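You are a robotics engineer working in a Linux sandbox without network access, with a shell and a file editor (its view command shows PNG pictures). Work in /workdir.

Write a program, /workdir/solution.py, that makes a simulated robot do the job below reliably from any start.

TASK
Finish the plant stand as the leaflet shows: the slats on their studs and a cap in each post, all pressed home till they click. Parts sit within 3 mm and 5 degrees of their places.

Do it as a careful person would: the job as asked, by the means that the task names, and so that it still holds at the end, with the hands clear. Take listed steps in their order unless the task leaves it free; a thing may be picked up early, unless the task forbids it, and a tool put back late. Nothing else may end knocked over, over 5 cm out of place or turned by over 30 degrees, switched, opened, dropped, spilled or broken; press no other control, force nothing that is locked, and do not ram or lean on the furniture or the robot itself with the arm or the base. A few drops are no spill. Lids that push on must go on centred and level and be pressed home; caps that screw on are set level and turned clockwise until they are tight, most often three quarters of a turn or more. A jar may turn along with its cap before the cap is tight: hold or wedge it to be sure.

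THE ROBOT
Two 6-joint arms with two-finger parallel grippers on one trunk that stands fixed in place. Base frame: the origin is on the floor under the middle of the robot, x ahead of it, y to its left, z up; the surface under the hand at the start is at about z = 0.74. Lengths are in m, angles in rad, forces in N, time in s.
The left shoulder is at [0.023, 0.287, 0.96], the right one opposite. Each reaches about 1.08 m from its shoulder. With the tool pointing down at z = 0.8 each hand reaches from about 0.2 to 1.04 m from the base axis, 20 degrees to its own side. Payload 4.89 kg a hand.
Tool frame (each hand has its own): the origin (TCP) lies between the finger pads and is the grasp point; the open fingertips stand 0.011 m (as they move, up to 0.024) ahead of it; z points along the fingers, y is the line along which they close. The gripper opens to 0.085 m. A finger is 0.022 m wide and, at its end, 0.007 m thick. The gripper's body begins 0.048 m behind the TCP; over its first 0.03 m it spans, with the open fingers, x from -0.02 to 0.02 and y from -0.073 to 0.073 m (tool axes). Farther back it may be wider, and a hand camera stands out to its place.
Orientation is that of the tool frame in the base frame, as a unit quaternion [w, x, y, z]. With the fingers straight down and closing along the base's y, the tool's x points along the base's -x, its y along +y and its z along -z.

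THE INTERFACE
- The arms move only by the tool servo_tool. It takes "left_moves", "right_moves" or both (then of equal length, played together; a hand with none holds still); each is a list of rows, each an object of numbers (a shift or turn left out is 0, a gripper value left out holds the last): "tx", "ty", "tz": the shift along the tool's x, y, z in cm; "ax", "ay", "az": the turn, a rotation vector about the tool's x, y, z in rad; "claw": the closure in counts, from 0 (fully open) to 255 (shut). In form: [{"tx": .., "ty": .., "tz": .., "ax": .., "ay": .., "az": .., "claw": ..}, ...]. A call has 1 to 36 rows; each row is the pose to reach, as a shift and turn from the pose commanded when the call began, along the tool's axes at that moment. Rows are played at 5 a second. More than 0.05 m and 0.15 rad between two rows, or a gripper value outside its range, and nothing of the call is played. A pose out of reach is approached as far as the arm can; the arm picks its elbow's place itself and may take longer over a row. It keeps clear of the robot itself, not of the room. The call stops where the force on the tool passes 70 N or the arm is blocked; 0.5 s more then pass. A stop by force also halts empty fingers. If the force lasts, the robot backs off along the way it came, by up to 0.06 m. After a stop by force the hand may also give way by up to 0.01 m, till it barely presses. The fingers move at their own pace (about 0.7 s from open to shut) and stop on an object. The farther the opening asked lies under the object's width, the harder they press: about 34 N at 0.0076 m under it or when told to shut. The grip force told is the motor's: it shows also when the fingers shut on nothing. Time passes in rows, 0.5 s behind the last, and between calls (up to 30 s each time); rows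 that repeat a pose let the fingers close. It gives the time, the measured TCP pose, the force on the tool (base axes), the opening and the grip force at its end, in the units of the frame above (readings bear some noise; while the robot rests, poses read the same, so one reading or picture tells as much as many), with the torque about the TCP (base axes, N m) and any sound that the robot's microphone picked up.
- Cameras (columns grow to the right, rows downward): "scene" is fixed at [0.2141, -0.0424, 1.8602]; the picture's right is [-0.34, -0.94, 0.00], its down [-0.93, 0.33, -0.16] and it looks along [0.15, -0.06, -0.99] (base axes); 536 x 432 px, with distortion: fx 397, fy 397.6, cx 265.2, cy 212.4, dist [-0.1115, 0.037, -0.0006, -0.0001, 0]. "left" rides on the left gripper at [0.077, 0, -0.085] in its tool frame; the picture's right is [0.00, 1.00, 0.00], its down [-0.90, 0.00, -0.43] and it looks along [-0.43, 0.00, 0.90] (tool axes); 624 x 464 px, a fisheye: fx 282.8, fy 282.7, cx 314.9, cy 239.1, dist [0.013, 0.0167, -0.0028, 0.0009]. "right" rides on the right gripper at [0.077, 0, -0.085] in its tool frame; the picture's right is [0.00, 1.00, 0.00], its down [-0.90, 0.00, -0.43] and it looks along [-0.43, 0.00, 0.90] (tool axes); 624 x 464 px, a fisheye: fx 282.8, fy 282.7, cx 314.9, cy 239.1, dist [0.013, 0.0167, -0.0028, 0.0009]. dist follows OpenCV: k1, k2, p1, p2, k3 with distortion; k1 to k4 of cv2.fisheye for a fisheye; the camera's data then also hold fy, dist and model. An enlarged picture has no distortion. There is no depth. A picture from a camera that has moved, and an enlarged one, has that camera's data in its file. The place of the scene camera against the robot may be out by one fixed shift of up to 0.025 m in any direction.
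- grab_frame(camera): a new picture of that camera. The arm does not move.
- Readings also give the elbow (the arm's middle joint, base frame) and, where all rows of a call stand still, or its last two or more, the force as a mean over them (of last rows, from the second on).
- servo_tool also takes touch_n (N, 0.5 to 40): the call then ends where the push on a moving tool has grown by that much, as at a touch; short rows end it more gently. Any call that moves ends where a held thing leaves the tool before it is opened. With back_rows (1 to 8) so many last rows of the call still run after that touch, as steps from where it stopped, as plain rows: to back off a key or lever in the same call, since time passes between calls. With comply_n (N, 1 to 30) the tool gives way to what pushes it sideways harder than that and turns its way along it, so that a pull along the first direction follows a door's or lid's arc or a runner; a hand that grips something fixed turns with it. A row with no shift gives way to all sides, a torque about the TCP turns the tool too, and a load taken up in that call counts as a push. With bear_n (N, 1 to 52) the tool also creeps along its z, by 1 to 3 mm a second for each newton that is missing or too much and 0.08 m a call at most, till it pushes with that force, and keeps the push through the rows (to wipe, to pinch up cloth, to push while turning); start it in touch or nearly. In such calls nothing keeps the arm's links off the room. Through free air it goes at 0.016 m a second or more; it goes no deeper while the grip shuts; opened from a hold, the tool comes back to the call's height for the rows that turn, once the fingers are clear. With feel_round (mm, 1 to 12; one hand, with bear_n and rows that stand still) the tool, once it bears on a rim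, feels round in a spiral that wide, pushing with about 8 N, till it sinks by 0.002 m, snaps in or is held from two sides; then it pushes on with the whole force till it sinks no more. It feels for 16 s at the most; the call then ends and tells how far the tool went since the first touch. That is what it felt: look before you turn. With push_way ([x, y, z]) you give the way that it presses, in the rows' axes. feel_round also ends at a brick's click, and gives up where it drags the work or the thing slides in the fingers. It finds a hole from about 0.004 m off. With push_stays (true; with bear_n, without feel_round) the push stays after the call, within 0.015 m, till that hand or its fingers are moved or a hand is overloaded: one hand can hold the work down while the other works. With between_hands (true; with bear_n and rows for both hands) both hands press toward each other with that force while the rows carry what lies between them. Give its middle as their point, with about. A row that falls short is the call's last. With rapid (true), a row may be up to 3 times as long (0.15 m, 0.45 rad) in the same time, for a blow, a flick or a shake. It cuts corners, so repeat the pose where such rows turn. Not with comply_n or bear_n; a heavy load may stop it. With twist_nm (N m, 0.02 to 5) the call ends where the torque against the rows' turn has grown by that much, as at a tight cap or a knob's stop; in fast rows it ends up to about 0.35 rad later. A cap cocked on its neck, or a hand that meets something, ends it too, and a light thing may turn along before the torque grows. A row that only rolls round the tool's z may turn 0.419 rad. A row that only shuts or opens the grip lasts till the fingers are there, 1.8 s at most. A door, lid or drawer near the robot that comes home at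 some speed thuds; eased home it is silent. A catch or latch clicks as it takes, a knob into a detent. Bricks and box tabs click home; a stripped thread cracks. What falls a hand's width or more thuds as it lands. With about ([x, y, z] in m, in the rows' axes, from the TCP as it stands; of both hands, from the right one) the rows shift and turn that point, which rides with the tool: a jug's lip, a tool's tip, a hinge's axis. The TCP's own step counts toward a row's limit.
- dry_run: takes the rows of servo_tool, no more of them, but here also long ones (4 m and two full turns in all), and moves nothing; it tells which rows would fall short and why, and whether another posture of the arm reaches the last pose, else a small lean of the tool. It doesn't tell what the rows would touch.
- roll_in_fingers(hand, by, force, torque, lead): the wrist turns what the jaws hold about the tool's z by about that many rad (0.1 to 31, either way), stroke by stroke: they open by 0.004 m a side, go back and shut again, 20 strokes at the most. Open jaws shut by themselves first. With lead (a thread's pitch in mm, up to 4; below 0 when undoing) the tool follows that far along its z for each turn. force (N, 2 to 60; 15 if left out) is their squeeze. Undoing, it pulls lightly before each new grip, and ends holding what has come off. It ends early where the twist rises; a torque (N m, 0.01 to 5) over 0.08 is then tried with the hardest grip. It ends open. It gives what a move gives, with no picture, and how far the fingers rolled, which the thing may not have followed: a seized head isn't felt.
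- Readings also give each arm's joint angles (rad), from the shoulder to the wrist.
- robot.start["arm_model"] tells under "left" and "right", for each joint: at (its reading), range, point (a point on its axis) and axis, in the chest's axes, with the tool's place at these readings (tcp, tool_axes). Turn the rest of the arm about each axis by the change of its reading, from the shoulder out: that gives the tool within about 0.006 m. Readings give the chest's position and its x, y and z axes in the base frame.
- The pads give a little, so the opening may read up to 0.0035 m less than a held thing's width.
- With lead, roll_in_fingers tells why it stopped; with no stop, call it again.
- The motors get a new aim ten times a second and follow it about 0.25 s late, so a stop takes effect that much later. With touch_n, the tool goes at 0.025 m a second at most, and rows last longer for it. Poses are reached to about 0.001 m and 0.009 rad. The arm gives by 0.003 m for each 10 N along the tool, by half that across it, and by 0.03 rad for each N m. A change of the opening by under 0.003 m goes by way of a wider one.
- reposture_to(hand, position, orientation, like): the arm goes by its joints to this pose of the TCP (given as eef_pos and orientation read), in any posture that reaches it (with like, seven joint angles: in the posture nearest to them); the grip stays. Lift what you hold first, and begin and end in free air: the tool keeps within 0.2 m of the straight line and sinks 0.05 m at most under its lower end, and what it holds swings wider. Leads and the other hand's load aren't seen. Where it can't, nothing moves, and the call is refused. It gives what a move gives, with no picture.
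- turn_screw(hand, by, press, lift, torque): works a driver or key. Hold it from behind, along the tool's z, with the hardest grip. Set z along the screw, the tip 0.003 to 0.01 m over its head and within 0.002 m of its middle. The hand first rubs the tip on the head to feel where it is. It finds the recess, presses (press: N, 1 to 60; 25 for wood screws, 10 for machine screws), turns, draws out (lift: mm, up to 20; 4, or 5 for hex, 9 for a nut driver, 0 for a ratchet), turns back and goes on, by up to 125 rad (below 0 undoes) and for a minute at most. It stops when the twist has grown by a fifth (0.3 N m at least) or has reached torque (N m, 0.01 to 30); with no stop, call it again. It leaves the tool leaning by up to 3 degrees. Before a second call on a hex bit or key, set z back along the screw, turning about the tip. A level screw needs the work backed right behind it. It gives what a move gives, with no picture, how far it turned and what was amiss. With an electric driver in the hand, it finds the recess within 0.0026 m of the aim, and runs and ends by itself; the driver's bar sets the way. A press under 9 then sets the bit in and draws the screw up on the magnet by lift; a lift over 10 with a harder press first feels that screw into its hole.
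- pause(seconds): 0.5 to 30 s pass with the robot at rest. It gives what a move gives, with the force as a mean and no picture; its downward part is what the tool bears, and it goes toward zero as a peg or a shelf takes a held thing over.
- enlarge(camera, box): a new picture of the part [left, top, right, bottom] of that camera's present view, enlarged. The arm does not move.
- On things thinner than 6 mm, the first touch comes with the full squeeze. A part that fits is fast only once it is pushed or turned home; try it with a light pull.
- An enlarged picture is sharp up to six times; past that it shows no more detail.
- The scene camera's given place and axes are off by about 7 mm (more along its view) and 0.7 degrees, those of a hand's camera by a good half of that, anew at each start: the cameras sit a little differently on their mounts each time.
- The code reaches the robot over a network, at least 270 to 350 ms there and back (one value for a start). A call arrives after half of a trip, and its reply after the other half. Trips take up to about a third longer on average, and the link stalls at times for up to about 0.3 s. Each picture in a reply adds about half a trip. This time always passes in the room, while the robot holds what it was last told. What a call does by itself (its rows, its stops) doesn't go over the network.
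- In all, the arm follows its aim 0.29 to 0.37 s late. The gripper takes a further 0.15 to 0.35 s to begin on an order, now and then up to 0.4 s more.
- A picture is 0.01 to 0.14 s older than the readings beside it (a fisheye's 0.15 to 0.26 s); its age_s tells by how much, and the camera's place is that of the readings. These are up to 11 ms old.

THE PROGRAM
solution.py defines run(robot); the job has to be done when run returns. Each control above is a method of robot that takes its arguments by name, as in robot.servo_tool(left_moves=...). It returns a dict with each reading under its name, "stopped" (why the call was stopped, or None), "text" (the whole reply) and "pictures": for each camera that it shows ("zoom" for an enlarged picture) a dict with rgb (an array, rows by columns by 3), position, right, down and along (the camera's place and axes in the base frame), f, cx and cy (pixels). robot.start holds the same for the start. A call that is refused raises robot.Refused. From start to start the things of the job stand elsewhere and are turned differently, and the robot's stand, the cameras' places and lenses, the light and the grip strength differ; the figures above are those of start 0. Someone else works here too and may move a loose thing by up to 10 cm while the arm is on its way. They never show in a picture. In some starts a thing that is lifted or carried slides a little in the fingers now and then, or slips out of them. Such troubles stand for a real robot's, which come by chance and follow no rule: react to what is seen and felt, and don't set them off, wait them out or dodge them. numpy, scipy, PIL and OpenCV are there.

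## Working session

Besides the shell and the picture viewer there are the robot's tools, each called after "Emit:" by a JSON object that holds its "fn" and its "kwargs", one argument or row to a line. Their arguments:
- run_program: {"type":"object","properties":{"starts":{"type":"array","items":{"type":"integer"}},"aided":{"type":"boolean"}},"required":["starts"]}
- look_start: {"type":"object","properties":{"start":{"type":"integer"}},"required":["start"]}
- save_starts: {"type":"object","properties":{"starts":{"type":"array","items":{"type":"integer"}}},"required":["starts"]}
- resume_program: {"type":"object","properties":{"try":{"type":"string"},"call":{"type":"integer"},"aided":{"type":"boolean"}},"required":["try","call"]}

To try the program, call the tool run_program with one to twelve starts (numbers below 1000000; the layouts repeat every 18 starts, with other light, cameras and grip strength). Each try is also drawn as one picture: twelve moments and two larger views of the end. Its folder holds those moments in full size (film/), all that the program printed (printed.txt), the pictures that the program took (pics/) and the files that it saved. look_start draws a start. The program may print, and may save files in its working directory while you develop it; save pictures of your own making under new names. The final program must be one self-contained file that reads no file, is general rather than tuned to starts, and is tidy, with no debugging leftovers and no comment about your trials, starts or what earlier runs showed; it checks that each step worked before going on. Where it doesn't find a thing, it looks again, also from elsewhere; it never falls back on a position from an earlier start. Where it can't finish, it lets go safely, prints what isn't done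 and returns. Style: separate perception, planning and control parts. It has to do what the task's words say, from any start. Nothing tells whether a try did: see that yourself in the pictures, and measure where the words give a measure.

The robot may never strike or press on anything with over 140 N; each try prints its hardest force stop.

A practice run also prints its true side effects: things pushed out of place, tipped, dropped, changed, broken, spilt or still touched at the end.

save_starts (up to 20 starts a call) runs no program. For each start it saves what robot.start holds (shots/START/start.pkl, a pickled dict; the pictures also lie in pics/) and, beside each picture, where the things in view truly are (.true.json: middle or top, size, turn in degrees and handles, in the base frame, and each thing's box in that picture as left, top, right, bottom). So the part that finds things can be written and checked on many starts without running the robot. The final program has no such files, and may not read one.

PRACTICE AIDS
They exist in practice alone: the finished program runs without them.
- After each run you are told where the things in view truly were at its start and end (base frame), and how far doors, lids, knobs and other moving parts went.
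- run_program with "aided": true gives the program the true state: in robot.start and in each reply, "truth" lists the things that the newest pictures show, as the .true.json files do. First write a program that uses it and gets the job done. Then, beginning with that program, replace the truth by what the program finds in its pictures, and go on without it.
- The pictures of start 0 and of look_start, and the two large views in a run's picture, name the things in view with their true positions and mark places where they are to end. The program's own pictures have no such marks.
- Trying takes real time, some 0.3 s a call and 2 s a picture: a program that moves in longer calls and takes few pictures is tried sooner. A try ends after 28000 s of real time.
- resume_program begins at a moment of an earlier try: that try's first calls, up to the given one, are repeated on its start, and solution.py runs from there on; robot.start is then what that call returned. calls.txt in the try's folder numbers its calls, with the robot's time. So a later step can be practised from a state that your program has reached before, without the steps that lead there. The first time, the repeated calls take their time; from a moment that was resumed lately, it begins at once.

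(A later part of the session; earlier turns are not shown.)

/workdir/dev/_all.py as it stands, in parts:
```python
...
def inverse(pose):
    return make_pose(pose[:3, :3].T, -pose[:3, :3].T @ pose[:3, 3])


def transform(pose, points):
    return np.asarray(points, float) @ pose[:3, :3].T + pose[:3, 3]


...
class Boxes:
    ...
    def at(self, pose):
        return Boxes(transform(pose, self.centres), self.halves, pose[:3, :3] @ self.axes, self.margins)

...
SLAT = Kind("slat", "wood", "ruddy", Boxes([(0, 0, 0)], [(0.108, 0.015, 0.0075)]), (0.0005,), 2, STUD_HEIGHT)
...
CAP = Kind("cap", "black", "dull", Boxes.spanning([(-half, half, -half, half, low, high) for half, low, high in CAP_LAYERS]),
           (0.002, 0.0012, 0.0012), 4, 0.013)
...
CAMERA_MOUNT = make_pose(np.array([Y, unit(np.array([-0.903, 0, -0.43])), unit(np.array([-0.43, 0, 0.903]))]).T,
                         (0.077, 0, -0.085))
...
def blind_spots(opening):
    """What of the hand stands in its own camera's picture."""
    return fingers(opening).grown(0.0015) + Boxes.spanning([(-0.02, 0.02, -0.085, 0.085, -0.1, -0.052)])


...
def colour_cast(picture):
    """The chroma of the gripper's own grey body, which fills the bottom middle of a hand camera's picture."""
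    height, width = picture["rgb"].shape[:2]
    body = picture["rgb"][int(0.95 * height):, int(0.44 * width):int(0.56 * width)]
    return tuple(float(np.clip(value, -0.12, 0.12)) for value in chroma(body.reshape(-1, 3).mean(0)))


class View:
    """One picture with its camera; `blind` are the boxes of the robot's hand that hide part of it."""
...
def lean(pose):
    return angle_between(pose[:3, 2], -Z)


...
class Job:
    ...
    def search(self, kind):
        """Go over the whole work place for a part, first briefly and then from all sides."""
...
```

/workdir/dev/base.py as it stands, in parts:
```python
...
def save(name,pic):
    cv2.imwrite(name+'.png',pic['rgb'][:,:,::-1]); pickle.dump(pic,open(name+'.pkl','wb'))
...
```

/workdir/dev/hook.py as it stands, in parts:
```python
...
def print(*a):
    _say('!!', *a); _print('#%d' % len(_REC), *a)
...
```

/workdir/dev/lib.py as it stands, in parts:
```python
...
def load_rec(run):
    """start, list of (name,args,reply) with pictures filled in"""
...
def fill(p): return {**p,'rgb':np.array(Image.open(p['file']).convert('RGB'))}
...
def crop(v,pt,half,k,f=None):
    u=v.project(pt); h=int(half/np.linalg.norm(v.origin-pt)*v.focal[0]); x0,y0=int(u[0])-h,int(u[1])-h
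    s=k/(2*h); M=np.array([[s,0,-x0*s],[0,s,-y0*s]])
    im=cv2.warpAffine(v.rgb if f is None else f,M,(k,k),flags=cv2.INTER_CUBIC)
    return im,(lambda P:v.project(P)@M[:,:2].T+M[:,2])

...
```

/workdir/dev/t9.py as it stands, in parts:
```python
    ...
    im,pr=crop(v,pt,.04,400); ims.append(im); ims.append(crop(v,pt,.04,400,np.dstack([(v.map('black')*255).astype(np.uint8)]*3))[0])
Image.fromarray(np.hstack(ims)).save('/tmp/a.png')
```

```bash
cd /workdir; grep -v measure_part runs/012_start16/log.txt | cut -c1-190 | sed -n 20,125p
```

```text
#63 plan_transfer === low slat 1 left seat lean0/0 open52 cost0.27 
#66 feel   F5 left0.2 off[0.5 0.3 0.2] f[ 0.3  0.4 -0.6] 
#67 set_opening   0.0 -> 30.2 f[ 0.6  0.1 -0.6] 
#68 feel   F8 left-0.2 off[-0.2 -1.   0.2] f[-1.1 -0.4  0.1] 
#70 measure_held ag0.95/1.00 n104 d[ 0.3  0.1  0.2  0.  -9.   2. ] err[-0.4  0.3 -0. ] yaw-0/-90 tilt1/0 
#70 relocate n2 moved[-1.4 -0.7 -1.7] err[-0.5 -0.  -0.1] yaw-0/-90 tilt0/0
#75 settle   off[ 0.1  0.5 -0.3 -4.   0.8  1.6] bias[-0.  -0.  -0.2] 
      #76 220.7 ['heard: snap']
#76 feel   F5 left0.3 off[-0.2  0.6  0.3] f[ 0.9  2.  -1.2] 
#77 set_opening   33.8 -> 34.4 f[-0.3 -0.6  0.6] 
#81 feel   F5 left-0.4 off[-0.5  0.1 -0.4] f[-0.7  0.1  0.3] 
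#82 feel   F20 left18.1 off[ 0.2  0.  18.1] f[-0.2  0.8  1.2] 
#88 update_parts 5 slats 5 caps 
#88 plan_transfer === low slat 2 left seat lean0/0 open52 cost0.24 
#92 feel   F5 left-1.0 off[ 0.4  0.1 -1. ] f[-0.2 -0.7  0.1] 
#93 set_opening   0.0 -> 30.0 f[ 0.3  0.4 -0.8] 
#94 feel   F8 left-0.6 off[0.3 0.3 0.6] f[ 0.5  0.9 -1.4] 
#96 measure_held ag0.99/1.00 n101 d[ 0.3  0.1  0.1  0.1 -4.8 -4.8] err[-0.8 -0.5  0.1] yaw0/-90 tilt0/1 
#96 relocate n2 moved[ 0.  -0.7 -0.4] err[-0.5 -0.7 -0.1] yaw-0/-90 tilt0/0
#101 settle   off[-0.7 -0.4 -0.2  0.2  6.2  2.4] bias[-0.   0.  -0.2] 
      #102 278.8 ['heard: snap']
#102 feel   F5 left0.8 off[-0.3  0.1  0.9] f[ 1.   1.7 -1.4] 
#103 set_opening   33.6 -> 34.5 f[-0.9  0.5  0.4] 
#107 feel   F5 left-0.6 off[-0.  -0.1 -0.6] f[-0.1 -0.3  0.2] 
#108 feel   F20 left18.0 off[ 0.  -0.2 18. ] f[-0.2 -0.9  2.2] 
#113 update_parts 4 slats 4 caps 
#113 plan_transfer === low slat 3 left seat lean0/0 open52 cost0.24 
#116 feel   F5 left0.3 off[ 0.5 -0.1  0.3] f[-0.5 -0.3 -0.4] 
#117 set_opening   0.0 -> 30.0 f[ 0.3  1.4 -0.3] 
#118 feel   F8 left-0.2 off[-0.5 -0.8  0.2] f[-0.1 -0.5 -0.4] 
#120 measure_held ag0.87/1.00 n104 d[ 0.4  0.   0.3  0.1 -9.8  2.9] err[-1.  -0.3 -0.5] yaw-0/-90 tilt1/0 
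#120 relocate n2 moved[-0.3  0.2  0. ] err[-0.8 -0.5 -0.1] yaw-0/-90 tilt0/0
#125 settle   off[ 0.7  0.7 -0.2  2.1  4.3  4.1] bias[-0.  -0.1 -0.1] 
#126 feel   F5 left1.0 off[ 0.2 -0.2  1. ] f[-1.3  1.   3.7] 
      #127 333.7 ['heard: snap']
#127 feel   F16 left5.8 off[-0.4  0.6  5.8] f[-6.2  1.6 18.6] 
      #128 336.8 ['heard: pop, pop']
#128 set_opening   33.6 -> 34.3 f[0.  0.7 0.1] 
#132 feel   F5 left-0.3 off[ 0.8 -0.2 -0.3] f[ 0.   0.1 -0.1] 
#133 feel   F20 left18.1 off[ 0.  -0.3 18.1] f[-0.2 -0.1  2.4] 
#134 feel   F30 left23.1 off[ 0.   0.  23.1] f[0.  0.2 1.5] 
#135 feel   F40 left28.1 off[-0.2 -0.1 28.1] f[-0.3 -0.8  1.9] 
#139 feel   F5 left1.1 off[0.3 0.1 1.1] f[-0.7 -1.2  0. ] 
#140 feel   F20 left18.3 off[ 0.4 -0.4 18.3] f[-0.7  0.3  1. ] 
#141 feel   F30 left23.3 off[ 0.  -0.2 23.3] f[-1.1 -0.7  1.4] 
#142 feel   F40 left28.3 off[ 0.   0.  28.3] f[ 0.4 -0.3  1.5] 
#149 update_parts 3 slats 4 caps 
#149 plan_transfer === high slat 1 right seat lean0/0 open52 cost0.26 
#154 feel   F5 left0.5 off[ 0.6 -0.7  0.5] f[ 0.5 -0.1  0.1] 
#155 set_opening   0.0 -> 30.1 f[0.7 0.1 0. ] 
#156 feel   F8 left1.2 off[ 0.1 -0.1 -1.2] f[ 0.1  0.2 -0.9] 
#158 measure_held ag0.88/1.00 n105 d[ 0.2 -0.2 -0.  -0.  -2.9 -1.2] err[ 0.8  0.3 -1. ] yaw-0/-90 tilt0/0 
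#158 relocate n4 moved[1.2 1.2 3.7] err[ 0.4  0.7 -0.1] yaw0/-90 tilt0/0
#163 settle   off[-0.4 -0.1  0.1  8.  -8.7  5.7] bias[ 0.9  0.4 -0.8] 
#164 feel   F5 left0.9 off[ 0.4 -0.6  0.9] f[-0.7 -0.6  2.4] 
      #165 422.4 ['heard: snap']
#165 feel   F16 left5.9 off[-0.5 -0.2  5.9] f[-0.5 -0.2  1.4] 
#166 set_opening   33.7 -> 34.3 f[ 0.4 -0.2  0.2] 
#170 feel   F5 left0.6 off[0.5 1.  0.6] f[-0.2  0.3 -0.1] 
#171 feel   F20 left17.5 off[ 0.  -1.2 17.5] f[-0.5 -0.2  1.3] 
#177 update_parts 2 slats 4 caps 
#177 plan_transfer === high slat 2 right seat lean0/0 open52 cost0.18 
#180 feel   F5 left-0.8 off[ 0.4 -0.6 -0.8] f[-0.5 -0.6 -0.5] 
#181 set_opening   0.0 -> 30.2 f[ 0.4 -0.5  1.3] 
#182 feel   F8 left-0.6 off[-0.4  0.   0.6] f[ 0.5 -1.2 -1.3] 
#184 measure_held ag0.87/0.84 n99 d[-0.2 -0.3  0.3 -0.1 -5.5  2.1] err[ 0.6 -0.1 -0.7] yaw0/-90 tilt0/0 
#184 relocate n2 moved[ 0.  -0.1 -0.8] err[ 0.4  0.5 -0.1] yaw0/-90 tilt0/0
#189 settle   off[-0.4 -0.9 -0.5 -8.1 -3.6  2.2] bias[ 1.1  0.4 -0.9] 
#190 feel   F5 left0.4 off[0.4 0.2 0.4] f[0.2 0.5 3.3] 
      #191 481.9 ['heard: snap']
#191 feel   F16 left5.6 off[-0.4 -0.2  5.6] f[-3.3 -2.2 16.3] 
#192 set_opening   33.8 -> 34.1 f[0.9 0.1 0.2] 
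#197 feel   F5 left0.8 off[-0.1  0.4  0.8] f[ 0.9 -1.1 -0.3] 
#198 feel   F20 left17.5 off[ 0.1  0.  17.5] f[0.3 0.7 1. ] 
#203 update_parts 1 slats 4 caps 
#203 plan_transfer === high slat 3 right seat lean1/0 open52 cost0.23 
#207 feel   F5 left-0.5 off[ 1.   0.8 -0.5] f[-0.4 -0.6  0.1] 
#208 set_opening   0.0 -> 29.8 f[0.  0.7 0.1] 
#209 feel   F8 left-0.6 off[-0.6  1.1  0.6] f[-0.8 -0.1 -0.9] 
#211 measure_held ag0.95/1.00 n102 d[ 0.3 -0.5  0.2  0.1 -4.4 -0.8] err[ 0.4  0.2 -1.1] yaw0/-90 tilt0/0 
#211 relocate n3 moved[-0.1 -0.2 -0.3] err[ 0.3  0.4 -0.1] yaw0/-90 tilt0/0
#216 settle   off[ 0.2  0.1  0.8  6.1 -0.8 -1. ] bias[ 0.8  0.4 -1. ] 
#217 feel   F5 left1.1 off[0.7 0.1 1.1] f[-2.8 -1.4  0.6] 
      #218 542.0 ['heard: snap']
#218 feel   F16 left5.6 off[-0.6 -0.5  5.6] f[ 0.  -0.2 -1.1] 
      #219 543.7 ['heard: pop, pop']
#219 set_opening   33.4 -> 33.1 f[ 0.2  0.1 -0.3] 
#224 feel   F5 left0.3 off[0.4 0.2 0.3] f[ 0.2 -1.   0.2] 
#225 feel   F20 left17.3 off[-0.9  0.1 17.3] f[ 0.2 -0.2  0.7] 
#226 feel   F30 left22.3 off[ 0.   0.  22.3] f[0.7 0.  1.1] 
#227 feel   F40 left27.3 off[ 0.9  0.2 27.3] f[-2.1 -0.5  2.2] 
#231 feel   F5 left-1.3 off[ 0.9 -0.3 -1.3] f[ 0.4 -0.8 -0.2] 
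#232 feel   F20 left17.5 off[-0.1  0.1 17.5] f[-0.3  0.4  0.6] 
#233 feel   F30 left22.5 off[ 0.   0.  22.5] f[-0.4 -0.2  0.6] 
#234 feel   F40 left27.5 off[ 0.   0.1 27.5] f[-0.9 -0.7  2.6] 
#243 admit cap [219.8  74.9 766.9] ag0.00 True err[0.8 2.9 8.4] yaw0/-169 tilt0/77 
#243 update_parts 0 slats 4 caps 
#243 plan_transfer === cap 1 left seat lean6/6 open47 cost0.89 
#247 feel   F5 left1.1 off[-0.3 -0.6  1.2] f[0.1 0.  0.4] 
#248 set_opening   0.0 -> 24.7 f[ 0.1 -0.4 -0.3] 
#249 feel   F8 left0.2 off[ 0.5  0.4 -0.2] f[ 0.4 -0.2  0.8] 
#251 measure_held ag0.48/0.00 n30 d[-0.1  0.   0.1  0.  -5.7 -0.1] err[ 1.   0.1 -0.3] yaw90/-90 tilt0/1 
#251 relocate n1 moved[ 0.  -0.4 -1.4] err[ 0.4  0.  -0.1] yaw0/-90 tilt0/0
#256 settle   off[ 0.1  0.7 -0.2  0.1 -5.8 -1.7] bias[ 0.  -0.2 -0.2] 
#257 feel   F5 left1.6 off[-0.1 -0.5  1.6] f[0.7 0.7 4.8] 
      #258 643.7 ['heard: snap']
```

```bash
cd /workdir; grep -v measure_part runs/012_start6/log.txt | cut -c1-190 | sed -n 20,100p; grep -v measure_part runs/012_start6/log.txt | cut -c1-190 | grep -n -B8 -A25 '#363'; cat runs/012_start6/printed.txt | tail -30
```

```text
#58 update_parts 6 slats 6 caps 
#58 plan_transfer === low slat 1 left seat lean0/0 open52 cost1.00 
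#62 feel   F5 left0.8 off[0.3 0.2 0.8] f[ 0.1 -0.9  0.4] 
#63 set_opening   0.0 -> 30.0 f[-0.5  1.1 -0.4] 
#64 feel   F8 left0.7 off[-0.4 -0.1 -0.7] f[-0.5 -0.5 -0.1] 
#66 measure_held ag0.84/1.00 n100 d[-0.5  0.1  0.1  0.  -3.4  2.2] err[ 0.3 -0.4 -0.7] yaw-45/-136 tilt0/0 
#66 relocate n3 moved[0.3 1.  1.4] err[ 0.4 -0.3  0. ] yaw-45/-135 tilt0/0
#71 settle   off[-0.6  0.2 -0.3  0.  -2.7  7.8] bias[ 0.2 -0.  -0.2] 
#72 feel   F5 left0.8 off[-0.1  0.3  0.8] f[ 0.4 -0.1  2.8] 
      #73 204.5 ['heard: snap']
#73 feel   F16 left6.1 off[0.4 0.3 6.1] f[-2.7  4.  13.8] 
#74 set_opening   33.6 -> 34.1 f[ 0.8 -0.1 -0.6] 
#78 feel   F5 left0.5 off[-0.  -0.7  0.5] f[-0.1  0.1  0.6] 
#79 feel   F20 left18.0 off[ 0.  0. 18.] f[-1.3  0.4  1.9] 
#85 update_parts 5 slats 6 caps 
#85 plan_transfer === low slat 2 left seat lean3/0 open52 cost0.89 
#89 feel   F5 left0.2 off[-0.7 -0.2  0.2] f[-0.4  0.3  0.4] 
#90 set_opening   0.0 -> 30.7 f[-0.6 -0.4 -0.1] 
#91 feel   F8 left0.1 off[ 0.3 -0.5 -0.1] f[ 0.1  0.1 -1.2] 
#93 measure_held ag0.93/1.00 n105 d[-0.1 -0.2  1.4  0.2 14.5  0.7] err[-0.4 -0.2 -1.7] yaw-45/45 tilt1/3 
#93 relocate n1 moved[-0.3 -0.6  1.1] err[-0.2 -0.5  0. ] yaw-45/-135 tilt0/0
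#98 relocate n5 moved[ 1.6  0.4 -0.1] err[-0.2  0.   0. ] yaw-45/-135 tilt0/0
#101 measure_held ag0.95/1.00 n105 d[ 0.1  0.1  1.2  0.3 10.7 -0.2] err[-0.3 -0.4 -2.3] yaw-45/45 tilt1/4 
#101 relocate n1 moved[ 0.4 -0.5  0.4] err[-0.3 -0.6  0. ] yaw-45/-135 tilt0/0
#106 relocate n5 moved[ 1.8  0.7 -0.6] err[0. 0. 0.] yaw-45/-135 tilt0/0
#109 measure_held ag0.88/1.00 n104 d[-0.3  0.1 -0.5 -0.1 10.  -1.3] err[ 0.8  0.3 -1.6] yaw-45/45 tilt0/1 
#109 relocate n2 moved[ 0.5 -0.5  0.9] err[-0.  -0.7  0. ] yaw-45/-135 tilt0/0
#114 settle   off[ 0.2 -0.5  0.7  4.3 -5.1  0.3] bias[ 0.3 -0.  -0.3] 
#115 feel   F5 left0.4 off[-0.3 -0.   0.4] f[ 0.1  0.1 -0.6] 
      #116 312.6 ['heard: snap']
#116 feel   F16 left5.4 off[ 0.4 -0.4  5.4] f[ 1.4 -1.6  8.3] 
#117 set_opening   33.5 -> 32.9 f[ 0.6 -0.1  0. ] 
#122 feel   F5 left0.1 off[ 0.2 -0.6  0.1] f[ 0.1 -0.6 -0.9] 
#123 feel   F20 left18.1 off[ 0.  -0.1 18.1] f[0.5 0.4 2.4] 
#129 update_parts 4 slats 6 caps 
#129 plan_transfer === low slat 3 left seat lean12/12 open52 cost1.35 
#132 feel   F5 left-0.1 off[-0.2 -0.5 -0.1] f[-0.4  0.3 -0.6] 
#133 set_opening   0.0 -> 29.9 f[-1.1  0.1 -0.5] 
#134 feel   F8 left-0.1 off[-1.   0.   0.1] f[ 0.6  0.5 -0.1] 
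#136 measure_held ag0.99/1.00 n78 d[ 0.3 -0.3  0.8  0.1  7.1 -0.8] err[ 0.6 -0.4 -0.3] yaw-45/-134 tilt0/0 
#136 relocate n1 moved[ 0.3 -0.3 -0.3] err[-0.  -1.1  0. ] yaw-45/-135 tilt0/0
#140 relocate n4 moved[0.1 0.4 7.5] err[ 0.4 -0.9  0. ] yaw-45/-135 tilt0/0
#142 measure_held ag0.92/1.00 n77 d[ -2.3  -0.3   1.9  -1.1 -48.9   4.3] err[-0.1  1.   5.2] yaw-45/-135 tilt3/1 
#142 relocate n2 moved[-0.3  0.1 -1. ] err[ 0.3 -0.7  0. ] yaw-45/-135 tilt0/0
#147 settle   off[-0.1 -0.2  0.1 -0.9  1.5 -2.6] bias[-0.1 -0.  -0.2] 
#148 feel   F5 left8.0 off[0.3 0.6 8. ] f[-0.7  1.1 -0.6] 
#151 measure_held ag0.95/1.00 n77 d[ -0.6   0.    1.3  -0.4 -61.    1.3] err[0.3 1.3 4.9] yaw-45/-135 tilt3/1 
#151 relocate n2 moved[ 0.   0.2 -1.1] err[ 0.5 -0.5  0. ] yaw-45/-135 tilt0/0
#156 settle   off[ 0.   0.5 -0.2  1.3  0.6  1.8] bias[-0.1 -0.  -0.3] 
      #157 394.4 ['heard: snap']
#157 feel   F5 left5.5 off[-0.5  1.   5.5] f[ 1.   2.9 -1.5] 
#158 set_opening   33.5 -> 34.1 f[ 0.5 -0.4 -0.2] 
#162 feel   F5 left-0.4 off[-0.2 -0.6 -0.4] f[ 0.2  0.1 -0.3] 
#163 feel   F20 left18.1 off[ 0.1  0.5 18.1] f[-0.6  0.4  1. ] 
#171 update_parts 2 slats 6 caps 
#171 plan_transfer === high slat 1 right seat lean1/0 open52 cost0.04 
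#175 feel   F5 left-0.8 off[ 0.6  0.2 -0.8] f[-0.5  0.  -0.2] 
#176 set_opening   0.0 -> 29.8 f[ 0.6 -0.1  0.2] 
#177 feel   F8 left0.3 off[-0.6  0.1 -0.3] f[ 0.4 -0.1 -0.8] 
      #178 450.2 ['stopped in row 9 (right hand): the held thing left the tool; the commanded pose is now the measured one']
!! high slat 1: the slat has left the fingers
#188 admit slat [ 369.1 -348.3  754.6] ag0.70 True err[-0.9  0.7  0.6] yaw-36/54 tilt13/13 
#188 admit slat [ 555.6 -278.1  756.3] ag0.73 True err[-1.4 -1.1 -0.7] yaw-45/-135 tilt2/0 
#188 update_parts 3 slats 6 caps (5s)
#192 update_parts 2 slats 5 caps 
#192 plan_transfer === high slat 1 right seat lean1/0 open52 cost0.04 
#197 feel   F5 left0.2 off[ 0.2 -0.6  0.2] f[0.5 0.5 0. ] 
#198 set_opening   0.0 -> 30.3 f[-1.   0.6  0.3] 
#199 feel   F8 left0.6 off[-0.8  0.3 -0.6] f[ 0.2 -0.2  0.2] 
#201 measure_held ag0.72/0.88 n138 d[-0.3 -0.3 -0.2 -0.   2.1  0.2] err[-0.8  0.  -1.1] yaw-45/-135 tilt0/0 
#201 relocate n3 moved[-0.6 -1.   0.4] err[-0.7 -0.8  0. ] yaw-45/-135 tilt0/0
#206 settle   off[ 0.5  0.3  0.2  3.2 -1.1 -0.1] bias[-0.4 -0.7 -1. ] 
#207 feel   F5 left1.0 off[ 0.3 -0.8  1. ] f[0.1 0.2 1.7] 
      #208 523.3 ['heard: snap']
#208 feel   F16 left5.7 off[-0.3  0.3  5.7] f[-2.1 -0.8 12.4] 
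#209 set_opening   33.9 -> 33.8 f[ 0.6  0.5 -0.4] 
#213 feel   F5 left0.7 off[ 1.1 -0.2  0.7] f[-0.6  0.3  0.2] 
#214 feel   F20 left17.2 off[-0.1  0.2 17.2] f[ 1.  -0.4  0.5] 
#220 admit slat [ 369.6 -349.2  753.8] ag0.92 True err[-0.4 -0.2 -0.2] yaw-37/54 tilt14/13 
#220 admit cap [ 434.1 -115.4  757. ] ag0.52 True err[ -3.9  11.6 -10.5] yaw32/31 tilt0/0 
#220 update_parts 2 slats 6 caps 
161-!! cap 2: the cap has left the fingers
162-#351 admit cap [799.7 112.3 766.8] ag0.94 True err[-0.3  0.3 -0.7] yaw45/135 tilt0/0 
163-#351 update_parts 0 slats 5 caps 
164-#356 update_parts 0 slats 5 caps 
165-#356 plan_transfer === cap 2 left seat lean3/6 open47 cost0.98 
166-#359 feel   F5 left0.4 off[-0.7 -0.1  0.5] f[-0.5  0.3 -0.8] 
167-#360 set_opening   0.0 -> 25.1 f[ 0.1 -1.  -0.6] 
168-#361 feel   F8 left0.0 off[ 0.8 -0.5  0. ] f[-0.1  0.3  0.7] 
169:#363 measure_held ag0.25/0.00 n24 d[  -3.5    0.     0.6   -0.  -297.5    0.1] err[ 1.9  2.  -6.4] yaw45/134 tilt17/3 
170:#363 relocate n1 moved[-0.1  0.7 -0.3] err[0.2 0.3 0. ] yaw-45/-135 tilt0/0
171-#368 settle   off[-0.4  0.7 -0.1  5.3  4.5 -4.6] bias[ 0.2  0.3 -0.2] 
172-#369 feel   F5 left8.6 off[ 1.  -0.5  8.7] f[ 0.4 -1.1  1.8] 
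173-#372 measure_held ag0.25/0.00 n23 d[  -3.5   -0.     0.6    0.  -297.5   -0. ] err[ 1.7  1.4 -5.8] yaw45/135 tilt17/3 
174-#372 relocate n1 moved[-0.1  0.1  0.5] err[0.3 0.4 0. ] yaw-45/-135 tilt0/0
175-#377 settle   off[-0.2 -0.2  0.3 -5.5  4.4 -4.7] bias[ 0.2  0.3 -0.1] 
176-#378 feel   F5 left8.5 off[ 0.5 -0.   8.5] f[0.2 0.4 1.7] 
177-#381 measure_held ag0.30/0.00 n21 d[ -3.6   0.1   0.5   0.  -83.9   0. ] err[ 0.1  1.3 -2.4] yaw45/135 tilt5/2 
178-#381 relocate n1 moved[ 0.  -0.2 -0. ] err[0.2 0.3 0. ] yaw-45/-135 tilt0/0
179-#386 settle   off[-0.2 -0.1 -0.4 -0.6 -8.6  4.5] bias[ 0.2  0.1 -0.3] 
180-#387 feel   F5 left0.1 off[-1.1 -1.   0.1] f[-1.6 -2.5  1. ] 
181-      #388 929.7 ['heard: snap']
182-#388 feel   F16 left4.7 off[-0.3 -0.9  4.7] f[-5.3 -2.3 11.1] 
183-#389 set_opening   28.9 -> 29.0 f[ 0.8 -0.2  0.1] 
184-#393 feel   F5 left0.5 off[ 0.9 -0.1  0.5] f[ 0.1 -0.3 -0.2] 
185-#394 feel   F20 left18.0 off[ 0.1  0.3 18. ] f[0.5 0.6 1.9] 
186-#399 update_parts 0 slats 4 caps 
187-#399 plan_transfer === cap 3 right seat lean18/18 open47 cost2.31 
188-#405 feel   F5 left0.2 off[ 0.2 -0.4  0.3] f[0.  0.  0.3] 
189-#406 set_opening   0.0 -> 24.9 f[ 1.  -0.2  0.3] 
190-#407 feel   F8 left0.5 off[-0.1 -0.3 -0.5] f[-0.2 -0.3  0. ] 
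191-#409 measure_held ag0.37/0.00 n27 d[   1.8    0.1   -0.9    0.  -229.1   -0. ] err[-1.2 -0.1 -0. ] yaw45/-45 tilt13/0 
192-#409 relocate n1 moved[ 0.7 -0.8 -1.2] err[ 0.1 -0.8  0. ] yaw-45/-135 tilt0/0
193-#414 settle   off[-0.7 -0.   0.  -1.9 -5.3  7.3] bias[-0.2 -0.7 -0.7] 
194-#415 feel   F5 left1.5 off[-0.3  0.3  1.5] f[-1.3 -0.4  3.4] 
195-      #416 997.3 ['heard: snap']
#178 high slat 1: the slat has left the fingers
#340 cap 2: the cap has left the fingers
#509 All slats and caps have clicked home.
calls 509
```

```bash
cd /workdir; ls runs; cat > dev/held.py <<'EOF'
from lib import *
import re
def held_cases(runs):
    out=[]
    for run in runs:
        start,R=load_rec(run); L=open(f'/workdir/runs/{run}/log.txt').read().splitlines()
        mounts=[np.array([float(x) for x in re.search(r'mount\[(.*?)\]',l).group(1).split()])/1000 for l in L if ' calibrate ' in l]
        cal={'left':mounts[1],'right':mounts[-1]}
        for l in L:
            if ' measure_held ' not in l: continue
            n=int(l.split()[0][1:]); name,args,r=R[n-1]; side=args['camera']
            p=fill(list(r['pictures'].values())[0]); tool=View(p).reported@inverse(CAMERA_MOUNT)
            w=[x[2][side+'_width'] for x in R[:n] if isinstance(x[2],dict) and side+'_width' in x[2]][-1]
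            kind=CAP if name=='enlarge' else SLAT
            v=View(p,cal[side],colour_cast(fill(start['pictures'][side])),blind_spots(w).at(tool))
            T=[t for t in r.get('truth',[]) if kind.name in t['name']]
            if not T: continue
            t=min(T,key=lambda t:np.linalg.norm(t['centre']-tool[:3,3]))
            out.append(dict(run=run,n=n,kind=kind,view=v,tool=tool,truth=t,w=w,line=l,file=p['file']))
    return out
RUNS=['012_start5','012_start6','012_start16','012_start17']
if __name__=='__main__':
    for c in held_cases(RUNS):
        t=c['truth']; print(c['run'][4:],c['n'],c['kind'].name,(transform(inverse(c['tool']),t['centre'])*1000).round(1),'tilt',t['tilt'],'lean%.0f'%np.degrees(lean(c['tool'])),'w%.1f'%(c['w']*1000),c['line'].split('measure_held')[1][:70])
EOF
python3 dev/held.py
```

```text
003_start5
004_start16
005_start0
006_start0
007_start0
008_start0
009_start1
009_start16
009_start5
009_start6
010_start0
011_start11
011_start16
011_start17
011_start2
011_start21
011_start24
011_start26
011_start33
011_start4
011_start5
011_start7
011_start9
012_start16
012_start17
012_start5
012_start6
start5 70 slat [ 0.5  0.2 20.2] tilt 0 lean0 w30.1  ag0.96/1.00 n93 d[ 0.  -0.2  0.4 -0.2 -4.7  1.8] err[ 0.  -0.5 -0. ] 
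start5 96 slat [ 0.2 -0.7 21.9] tilt 0 lean0 w30.1  ag0.95/1.00 n99 d[-0.1 -0.   4.1  0.1 -3.1  0.2] err[-0.6  0.6 -0.3] 
start5 122 slat [ 0. -0. 18.] tilt 0 lean0 w30.1  ag0.96/1.00 n84 d[-0.  -0.3  1.2 -0.   3.7  4.5] err[-0.2 -0.2 -1.1] 
start5 151 slat [-0.7  0.5 18.5] tilt 1 lean0 w30.1  ag0.97/0.98 n118 d[-0.1 -0.4  0.1 -0.2 -0.7  0.5] err[-0.7 -0.9 -1.2]
start5 178 slat [-0.4  0.7 26.3] tilt 1 lean0 w29.9  ag0.88/0.90 n137 d[-0.2 -0.6  1.3 -0.3 -5.6  0.9] err[-0.1 -1.2 -1.6]
start5 207 slat [-0.9  0.8 17.4] tilt 0 lean0 w30.2  ag0.94/1.00 n108 d[ 0.5 -0.5  0.5  0.  -9.4  1.8] err[-0.5 -1.3 -1.1]
start5 239 cap [ 0.4  0.1 26.5] tilt 0 lean0 w25.4  ag0.52/0.00 n32 d[ -0.    0.1  -0.3   0.  -80.7  -0.1] err[ 0.6  0.1 
start5 267 cap [ 1.5  0.2 27.6] tilt 0 lean0 w24.9  ag0.50/0.00 n36 d[  1.2   0.1  -0.3   0.1 -91.7   0. ] err[-0.2 -0.2 
start5 296 cap [-0.5 -0.4 27.5] tilt 0 lean0 w25.1  ag0.37/0.00 n30 d[   0.3   -0.    -0.1    0.1 -110.    -0.2] err[0.1 
start5 365 cap [ 0.1 -0.  27.9] tilt 0 lean0 w25.5  ag0.43/0.00 n32 d[   2.1   -0.1   -1.3   -0.  -161.     0. ] err[-0.1
start5 367 cap [-1.   0.3 28.3] tilt 9 lean9 w25.5  ag0.55/0.00 n36 d[ 0.2  0.  -0.4 -0.1 90.4 -0.1] err[-0.3  1.8  1.8] 
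start5 373 cap [-0.1 -0.4 28.1] tilt 4 lean4 w25.5  ag0.45/0.00 n35 d[  0.3  -0.1  -0.   -0.2 -96.    0.1] err[0.3 1.  1.
start5 485 cap [-2.1 -0.9 26.6] tilt 0 lean0 w25.0  ag0.45/0.00 n32 d[-1.2  0.2  0.2 -0.   1.7 -0.1] err[-1.  -0.1 -0.7] 
start5 572 cap [-0.6 -0.1 26.4] tilt 1 lean0 w25.3  ag0.47/0.00 n32 d[ -0.6   0.2   0.3  -0.1 -27.3   0. ] err[-0.2  0.6 
start6 66 slat [-29.6   0.1  19.6] tilt 0 lean0 w30.0  ag0.84/1.00 n100 d[-0.5  0.1  0.1  0.  -3.4  2.2] err[ 0.3 -0.4 -0.7]
start6 93 slat [-30.8   0.2  20.7] tilt 3 lean0 w30.7  ag0.93/1.00 n105 d[-0.1 -0.2  1.4  0.2 14.5  0.7] err[-0.4 -0.2 -1.7]
start6 101 slat [-30.6   0.4  21.2] tilt 4 lean1 w30.7  ag0.95/1.00 n105 d[ 0.1  0.1  1.2  0.3 10.7 -0.2] err[-0.3 -0.4 -2.3]
start6 109 slat [-30.4  -0.8  21.4] tilt 1 lean2 w29.9  ag0.88/1.00 n104 d[-0.3  0.1 -0.5 -0.1 10.  -1.3] err[ 0.8  0.3 -1.6]
start6 136 slat [-0.6 -0.1 19.7] tilt 0 lean12 w29.9  ag0.99/1.00 n78 d[ 0.3 -0.3  0.8  0.1  7.1 -0.8] err[ 0.6 -0.4 -0.3] 
start6 142 slat [-2.6 -0.  27.4] tilt 1 lean11 w29.9  ag0.92/1.00 n77 d[ -2.3  -0.3   1.9  -1.1 -48.9   4.3] err[-0.1  1.  
start6 151 slat [-3.4  0.4 28.3] tilt 1 lean15 w29.9  ag0.95/1.00 n77 d[ -0.6   0.    1.3  -0.4 -61.    1.3] err[0.3 1.3 4.
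start6 201 slat [-0.   0.3 18.3] tilt 0 lean0 w30.3  ag0.72/0.88 n138 d[-0.3 -0.3 -0.2 -0.   2.1  0.2] err[-0.8  0.  -1.1]
start6 228 slat [ 0.   0.6 18.6] tilt 1 lean0 w30.0  ag0.76/0.79 n138 d[ 0.1 -0.4  0.1 -0.1 -2.3  1.7] err[-0.6 -0.6 -0.8]
start6 257 slat [ 0.5 -0.1 20.2] tilt 0 lean0 w29.8  ag0.81/0.85 n104 d[-0.4 -0.  -0.5  0.  -1.9 -1.4] err[-0.5  0.5  0.3]
start6 284 cap [-2.4 -0.1 29.9] tilt 0 lean18 w24.6  ag0.53/0.00 n32 d[   0.9    0.1   -0.5   -0.1 -112.4    0.2] err[-0.2
start6 286 cap [-1.6  0.5 30.5] tilt 7 lean25 w24.6  ag0.63/0.00 n38 d[  0.1   0.1  -0.1  -0.  -75.2   0.1] err[-0.9  1.4 
start6 295 cap [-2.3  0.1 30.2] tilt 11 lean29 w24.6  ag0.63/0.00 n38 d[ 0.3  0.1  0.1 -0.1 19.2  0.2] err[-0.7  0.5  0.4] 
start6 363 cap [ 2.8  0.1 23.4] tilt 3 lean6 w25.1  ag0.25/0.00 n24 d[  -3.5    0.     0.6   -0.  -297.5    0.1] err[ 1.9
start6 372 cap [ 2.1  0.2 24. ] tilt 3 lean6 w24.8  ag0.25/0.00 n23 d[  -3.5   -0.     0.6    0.  -297.5   -0. ] err[ 1.7
start6 381 cap [ 1.6 -0.7 27.3] tilt 2 lean6 w24.8  ag0.30/0.00 n21 d[ -3.6   0.1   0.5   0.  -83.9   0. ] err[ 0.1  1.3 
start6 409 cap [ 2.   1.  30.2] tilt 0 lean18 w24.9  ag0.37/0.00 n27 d[   1.8    0.1   -0.9    0.  -229.1   -0. ] err[-1.2
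start6 440 cap [ 0.2 -0.6 26.2] tilt 0 lean0 w25.0  ag0.48/0.00 n32 d[ -0.2  -0.2   0.1   0.1 -39.1  -0.1] err[ 0.8 -0.1 
start6 468 cap [ 0.2  0.2 27.3] tilt 0 lean0 w24.7  ag0.27/0.00 n17 d[  0.   -0.1  -0.    0.1 -37.7  -0. ] err[-0.2 -0.6 
start6 496 cap [-0.9  0.7 27.3] tilt 0 lean0 w25.0  ag0.42/0.00 n32 d[  0.7   0.1   0.1   0.1 -70.3  -0.2] err[-0.7 -0.3 
start16 70 slat [ 0.2 -0.4 19.3] tilt 0 lean0 w30.2  ag0.95/1.00 n104 d[ 0.3  0.1  0.2  0.  -9.   2. ] err[-0.4  0.3 -0. ]
start16 96 slat [ 0.1  0.5 18.2] tilt 1 lean0 w30.0  ag0.99/1.00 n101 d[ 0.3  0.1  0.1  0.1 -4.8 -4.8] err[-0.8 -0.5  0.1]
start16 120 slat [-0.1  0.2 19.4] tilt 0 lean0 w30.0  ag0.87/1.00 n104 d[ 0.4  0.   0.3  0.1 -9.8  2.9] err[-1.  -0.3 -0.5]
start16 158 slat [ 1.5 -0.5 18.8] tilt 0 lean0 w30.1  ag0.88/1.00 n105 d[ 0.2 -0.2 -0.  -0.  -2.9 -1.2] err[ 0.8  0.3 -1. ]
start16 184 slat [ 1.1 -0.3 18. ] tilt 0 lean0 w30.2  ag0.87/0.84 n99 d[-0.2 -0.3  0.3 -0.1 -5.5  2.1] err[ 0.6 -0.1 -0.7] 
start16 211 slat [ 1.7 -0.4 17.9] tilt 0 lean0 w29.8  ag0.95/1.00 n102 d[ 0.3 -0.5  0.2  0.1 -4.4 -0.8] err[ 0.4  0.2 -1.1]
start16 251 cap [ 0.1  0.  30. ] tilt 1 lean6 w24.7  ag0.48/0.00 n30 d[-0.1  0.   0.1  0.  -5.7 -0.1] err[ 1.   0.1 -0.3] 
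start16 342 cap [-0.7  0.4 29.2] tilt 1 lean6 w25.0  ag0.50/0.00 n32 d[-0.1 -0.1 -0.8  0.2 54.7 -0.2] err[-0.3 -0.3  0.8] 
start16 371 cap [-1.6 -0.4 27.5] tilt 0 lean12 w24.6  ag0.52/0.00 n32 d[  0.4  -0.   -0.5  -0.1 142.9   0.1] err[0.3 1.8 0.
start16 380 cap [-1.5 -1.4 27.4] tilt 9 lean4 w24.6  ag0.52/0.00 n37 d[   1.5   -0.    -0.9    0.1 -305.3   -0.1] err[1.3 
start16 382 cap [-1.2 -1.4 26.9] tilt 9 lean22 w24.6  ag0.53/0.00 n37 d[  0.1  -0.3  -0.4   0.2 123.9  -0.3] err[0.9 1.5 1.
start16 432 cap [ 2.7  0.2 27.1] tilt 1 lean0 w25.2  ag0.63/0.00 n39 d[  1.1  -0.    0.1  -0.1 -49.7   0.3] err[ 1.1 -0.1 
start16 461 cap [ 1.4 -0.5 26.8] tilt 0 lean0 w24.7  ag0.53/0.00 n32 d[  0.   -0.1   0.1   0.2 -54.1  -0.1] err[ 0.6  0.5 
start16 490 cap [-5.2  0.3 28.6] tilt 0 lean6 w25.2  ag0.18/0.00 n33 d[ 0.5  0.   0.  -0.1  2.6  0.1] err[ 0.5  0.3 -0.9] 
start17 77 slat [-0.7  0.1 19.5] tilt 1 lean0 w30.2  ag0.79/0.88 n138 d[ 0.3 -0.2  0.4 -0.3 -0.2  0.4] err[-0.4 -0.5  0.1]
start17 100 slat [ 0.2 -0.6 20. ] tilt 1 lean0 w29.9  ag0.82/0.85 n138 d[ 0.1 -0.1  0.   0.   1.3 -1.1] err[-0.6  0.3  0.5]
start17 121 slat [29.5  0.6 24.5] tilt 1 lean0 w30.0  ag0.79/0.79 n87 d[-1.2 -0.1  0.4  0.4  6.1  3.9] err[ 1.4 -0.8  0.1] 
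start17 130 slat [29.4  0.1 23.6] tilt 1 lean0 w30.0  ag0.85/0.83 n87 d[-0.8 -0.1  0.3 -0.   7.2  0.7] err[ 2.1 -0.3 -1. ] 
start17 139 slat [29.4  0.3 23.4] tilt 1 lean0 w30.0  ag0.88/0.83 n88 d[-0.2  0.  -0.2 -0.2  1.9 -0.6] err[ 2.2 -0.6 -1. ] 
start17 148 slat [29.3  0.3 23.7] tilt 0 lean1 w30.0  ag0.82/0.75 n89 d[-0.3 -0.1 -0.1 -0.1  9.9 -2. ] err[ 2.7 -0.6 -0.7] 
start17 157 slat [30.2  0.2 22.8] tilt 1 lean1 w30.0  ag0.80/0.75 n88 d[ 0.1  0.1 -0.6 -0.3 13.6 -1.4] err[ 3.1 -0.5 -0.9] 
start17 166 slat [30.  -0.4 23.2] tilt 1 lean2 w30.0  ag0.77/0.71 n88 d[ 0.   0.  -0.1  0.   8.4  1.5] err[ 3.2  0.1 -0.3] 
start17 190 slat [ 0.3 -0.6 18.7] tilt 0 lean0 w30.0  ag0.88/1.00 n88 d[ 0.3 -0.3 -0.1 -0.2 -1.7 -2.1] err[-0.2  0.3 -0.1] 
start17 196 slat [ 0.5 -1.1 18.2] tilt 1 lean0 w30.0  ag0.89/1.00 n88 d[ 0.  -0.1  0.1 -0.1 -1.6  1.1] err[-0.1  0.8 -0.7] 
start17 202 slat [ 0.5 -1.2 18.2] tilt 1 lean0 w30.0  ag0.88/1.00 n90 d[ 0.1 -0.   0.3 -0.2 -0.3  0.6] err[-0.2  0.8 -0.8] 
start17 208 slat [ 0.1 -0.8 18.2] tilt 1 lean0 w30.0  ag0.88/1.00 n90 d[ 0.1  0.2 -0.1 -0.   1.6  0.9] err[-0.7  0.4 -0.8] 
start17 232 slat [ 0.2 -0.9 17.8] tilt 1 lean1 w29.9  ag0.91/0.83 n88 d[-0.  -0.1  0.8  0.3 -3.5  2.6] err[ 0.   0.6 -0.7] 
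start17 238 slat [-0.4 -0.9 17.8] tilt 1 lean0 w29.9  ag0.91/0.83 n88 d[ 0.2 -0.1 -0.   0.1  2.7 -0. ] err[-0.7  0.6 -0.6] 
start17 265 slat [-0.9 -0.5 17.8] tilt 1 lean0 w29.9  ag0.94/0.90 n87 d[ 0.2 -0.3  0.6 -0.1 -6.7  3.9] err[-0.8  0.3 -0.6] 
start17 271 slat [-0.7 -1.2 17.3] tilt 1 lean0 w29.9  ag0.92/0.83 n87 d[-0.1 -0.   0.4  0.2  8.7  0.9] err[-0.6  0.8 -1.8] 
start17 277 slat [ 0.3 -0.8 18. ] tilt 1 lean0 w29.9  ag0.96/1.00 n83 d[ 0.2  0.1 -0.6  0.  -6.6 -0.7] err[ 0.2  0.5 -0.5] 
start17 283 slat [-0.3 -1.1 17.7] tilt 1 lean0 w29.9  ag0.96/0.96 n85 d[ 0.2 -0.1  0.1 -0.2  1.6  1.5] err[-0.4  0.7 -0.8] 
start17 308 slat [-1.4  0.1 19.4] tilt 0 lean0 w30.0  ag0.77/0.88 n138 d[-0.1 -0.2  0.  -0.1 -0.8  1.7] err[-0.2 -0.5 -0.9]
start17 333 slat [ 1.5 -0.1 20.7] tilt 1 lean0 w29.9  ag0.61/0.75 n137 d[  0.4  -0.3   0.4  -0.2 -10.2   3.7] err[ 0.  -0.4
start17 373 slat [ 0.4 -0.5 18.2] tilt 0 lean0 w29.8  ag0.92/0.84 n89 d[ 0.1 -0.4  0.8  0.  -8.6  0.9] err[-0.6  0.2 -1.5] 
start17 379 slat [ 0.1 -0.6 19. ] tilt 1 lean1 w29.8  ag0.92/0.84 n89 d[ 0.2 -0.1  0.2  0.2 -2.   1.1] err[-1.   0.3 -0.8] 
start17 388 slat [ 0.5 -0.7 18.4] tilt 0 lean1 w29.8  ag0.90/0.84 n89 d[-0.1  0.2  0.5  0.1 -9.2  2.9] err[-0.6  0.2 -1.6] 
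start17 415 slat [-0.4 -0.5 19.5] tilt 0 lean0 w29.9  ag0.83/0.69 n94 d[ 0.  -0.2  1.1 -0.2  1.2  2.7] err[-0.3  0.2 -1. ] 
start17 444 slat [ 0.6 -1.1 18.7] tilt 0 lean0 w30.0  ag0.87/1.00 n90 d[ 0.2 -0.2  0.2  0.3 -5.7  0.9] err[-0.5  0.8 -0.5] 
start17 536 cap [ 1.3  1.  28.1] tilt 11 lean0 w26.1  ag0.28/0.00 n40 d[  1.8  -0.2  -0.1  -0.  -94.8  -0.1] err[-0.6 -1.2 
start17 545 cap [ 1.3  1.4 27.7] tilt 11 lean0 w26.1  ag0.23/0.00 n34 d[ -0.7   0.   -0.2  -0.  129.8   0. ] err[ 0.5 -1.2 
start17 554 cap [ 1.1  1.5 27.3] tilt 11 lean0 w26.1  ag0.22/0.00 n32 d[ 0.5 -0.  -0.  -0.  12.5  0. ] err[-0.2 -1.5 -0. ] 
start17 563 cap [ 1.2  1.5 28. ] tilt 11 lean0 w26.1  ag0.25/0.00 n27 d[   2.3   -0.5   -0.7   -0.  -302.7   -0.1] err[ 0.2
start17 572 cap [ 1.6  0.8 28.3] tilt 11 lean0 w25.8  ag0.27/0.00 n27 d[   2.2   -0.2   -0.7   -0.  -299.    -0. ] err[ 0.8
start17 581 cap [ 1.4  0.9 27.6] tilt 10 lean0 w25.8  ag0.25/0.00 n40 d[  1.5   0.   -0.1  -0.  -26.9   0. ] err[-0.4 -1.  
start17 659 cap [ 1.6  0.4 28.2] tilt 0 lean0 w25.3  ag0.58/0.00 n38 d[   1.7    0.3   -1.1    0.  -138.2   -0. ] err[ 0.2
start17 661 cap [ 1.4 -0.3 28.2] tilt 8 lean8 w25.3  ag0.58/0.00 n40 d[ 0.1  0.1 -0.3 -0.1 24.2  0.2] err[-0.1  0.6  1.5] 
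```

```bash
cd /workdir; cat > dev/h2.py <<'EOF'
from held import *
C=[c for c in held_cases(RUNS) if c['kind'] is CAP]
pick=[('5',239),('5',485),('6',363),('6',381),('6',468),('16',490),('17',536),('17',659)]
ims=[]
for s,n in pick:
    c=[c for c in C if c['run']=='012_start'+s and c['n']==n][0]
    im,P=crop(c['view'],transform(c['tool'],(0,0,.024)),.03,460); im=im.copy()
    cv2.putText(im,f'{s} {n}',(5,20),0,.7,(255,0,0),2); ims.append(im); print(c['view'].rgb.shape,c['view'].focal)
Image.fromarray(np.vstack([np.hstack(ims[:4]),np.hstack(ims[4:])])).save('/tmp/a.png')
EOF
python3 dev/h2.py
```

```text
(624, 624, 3) [1092.8 1092.8]
(624, 624, 3) [1198.9 1198.9]
(624, 624, 3) [1292. 1292.]
(624, 624, 3) [1282.5 1282.5]
(624, 624, 3) [1395.3 1395.3]
(624, 624, 3) [1215.6 1215.6]
(624, 624, 3) [1100.6 1100.6]
(624, 624, 3) [1102.3 1102.3]
```

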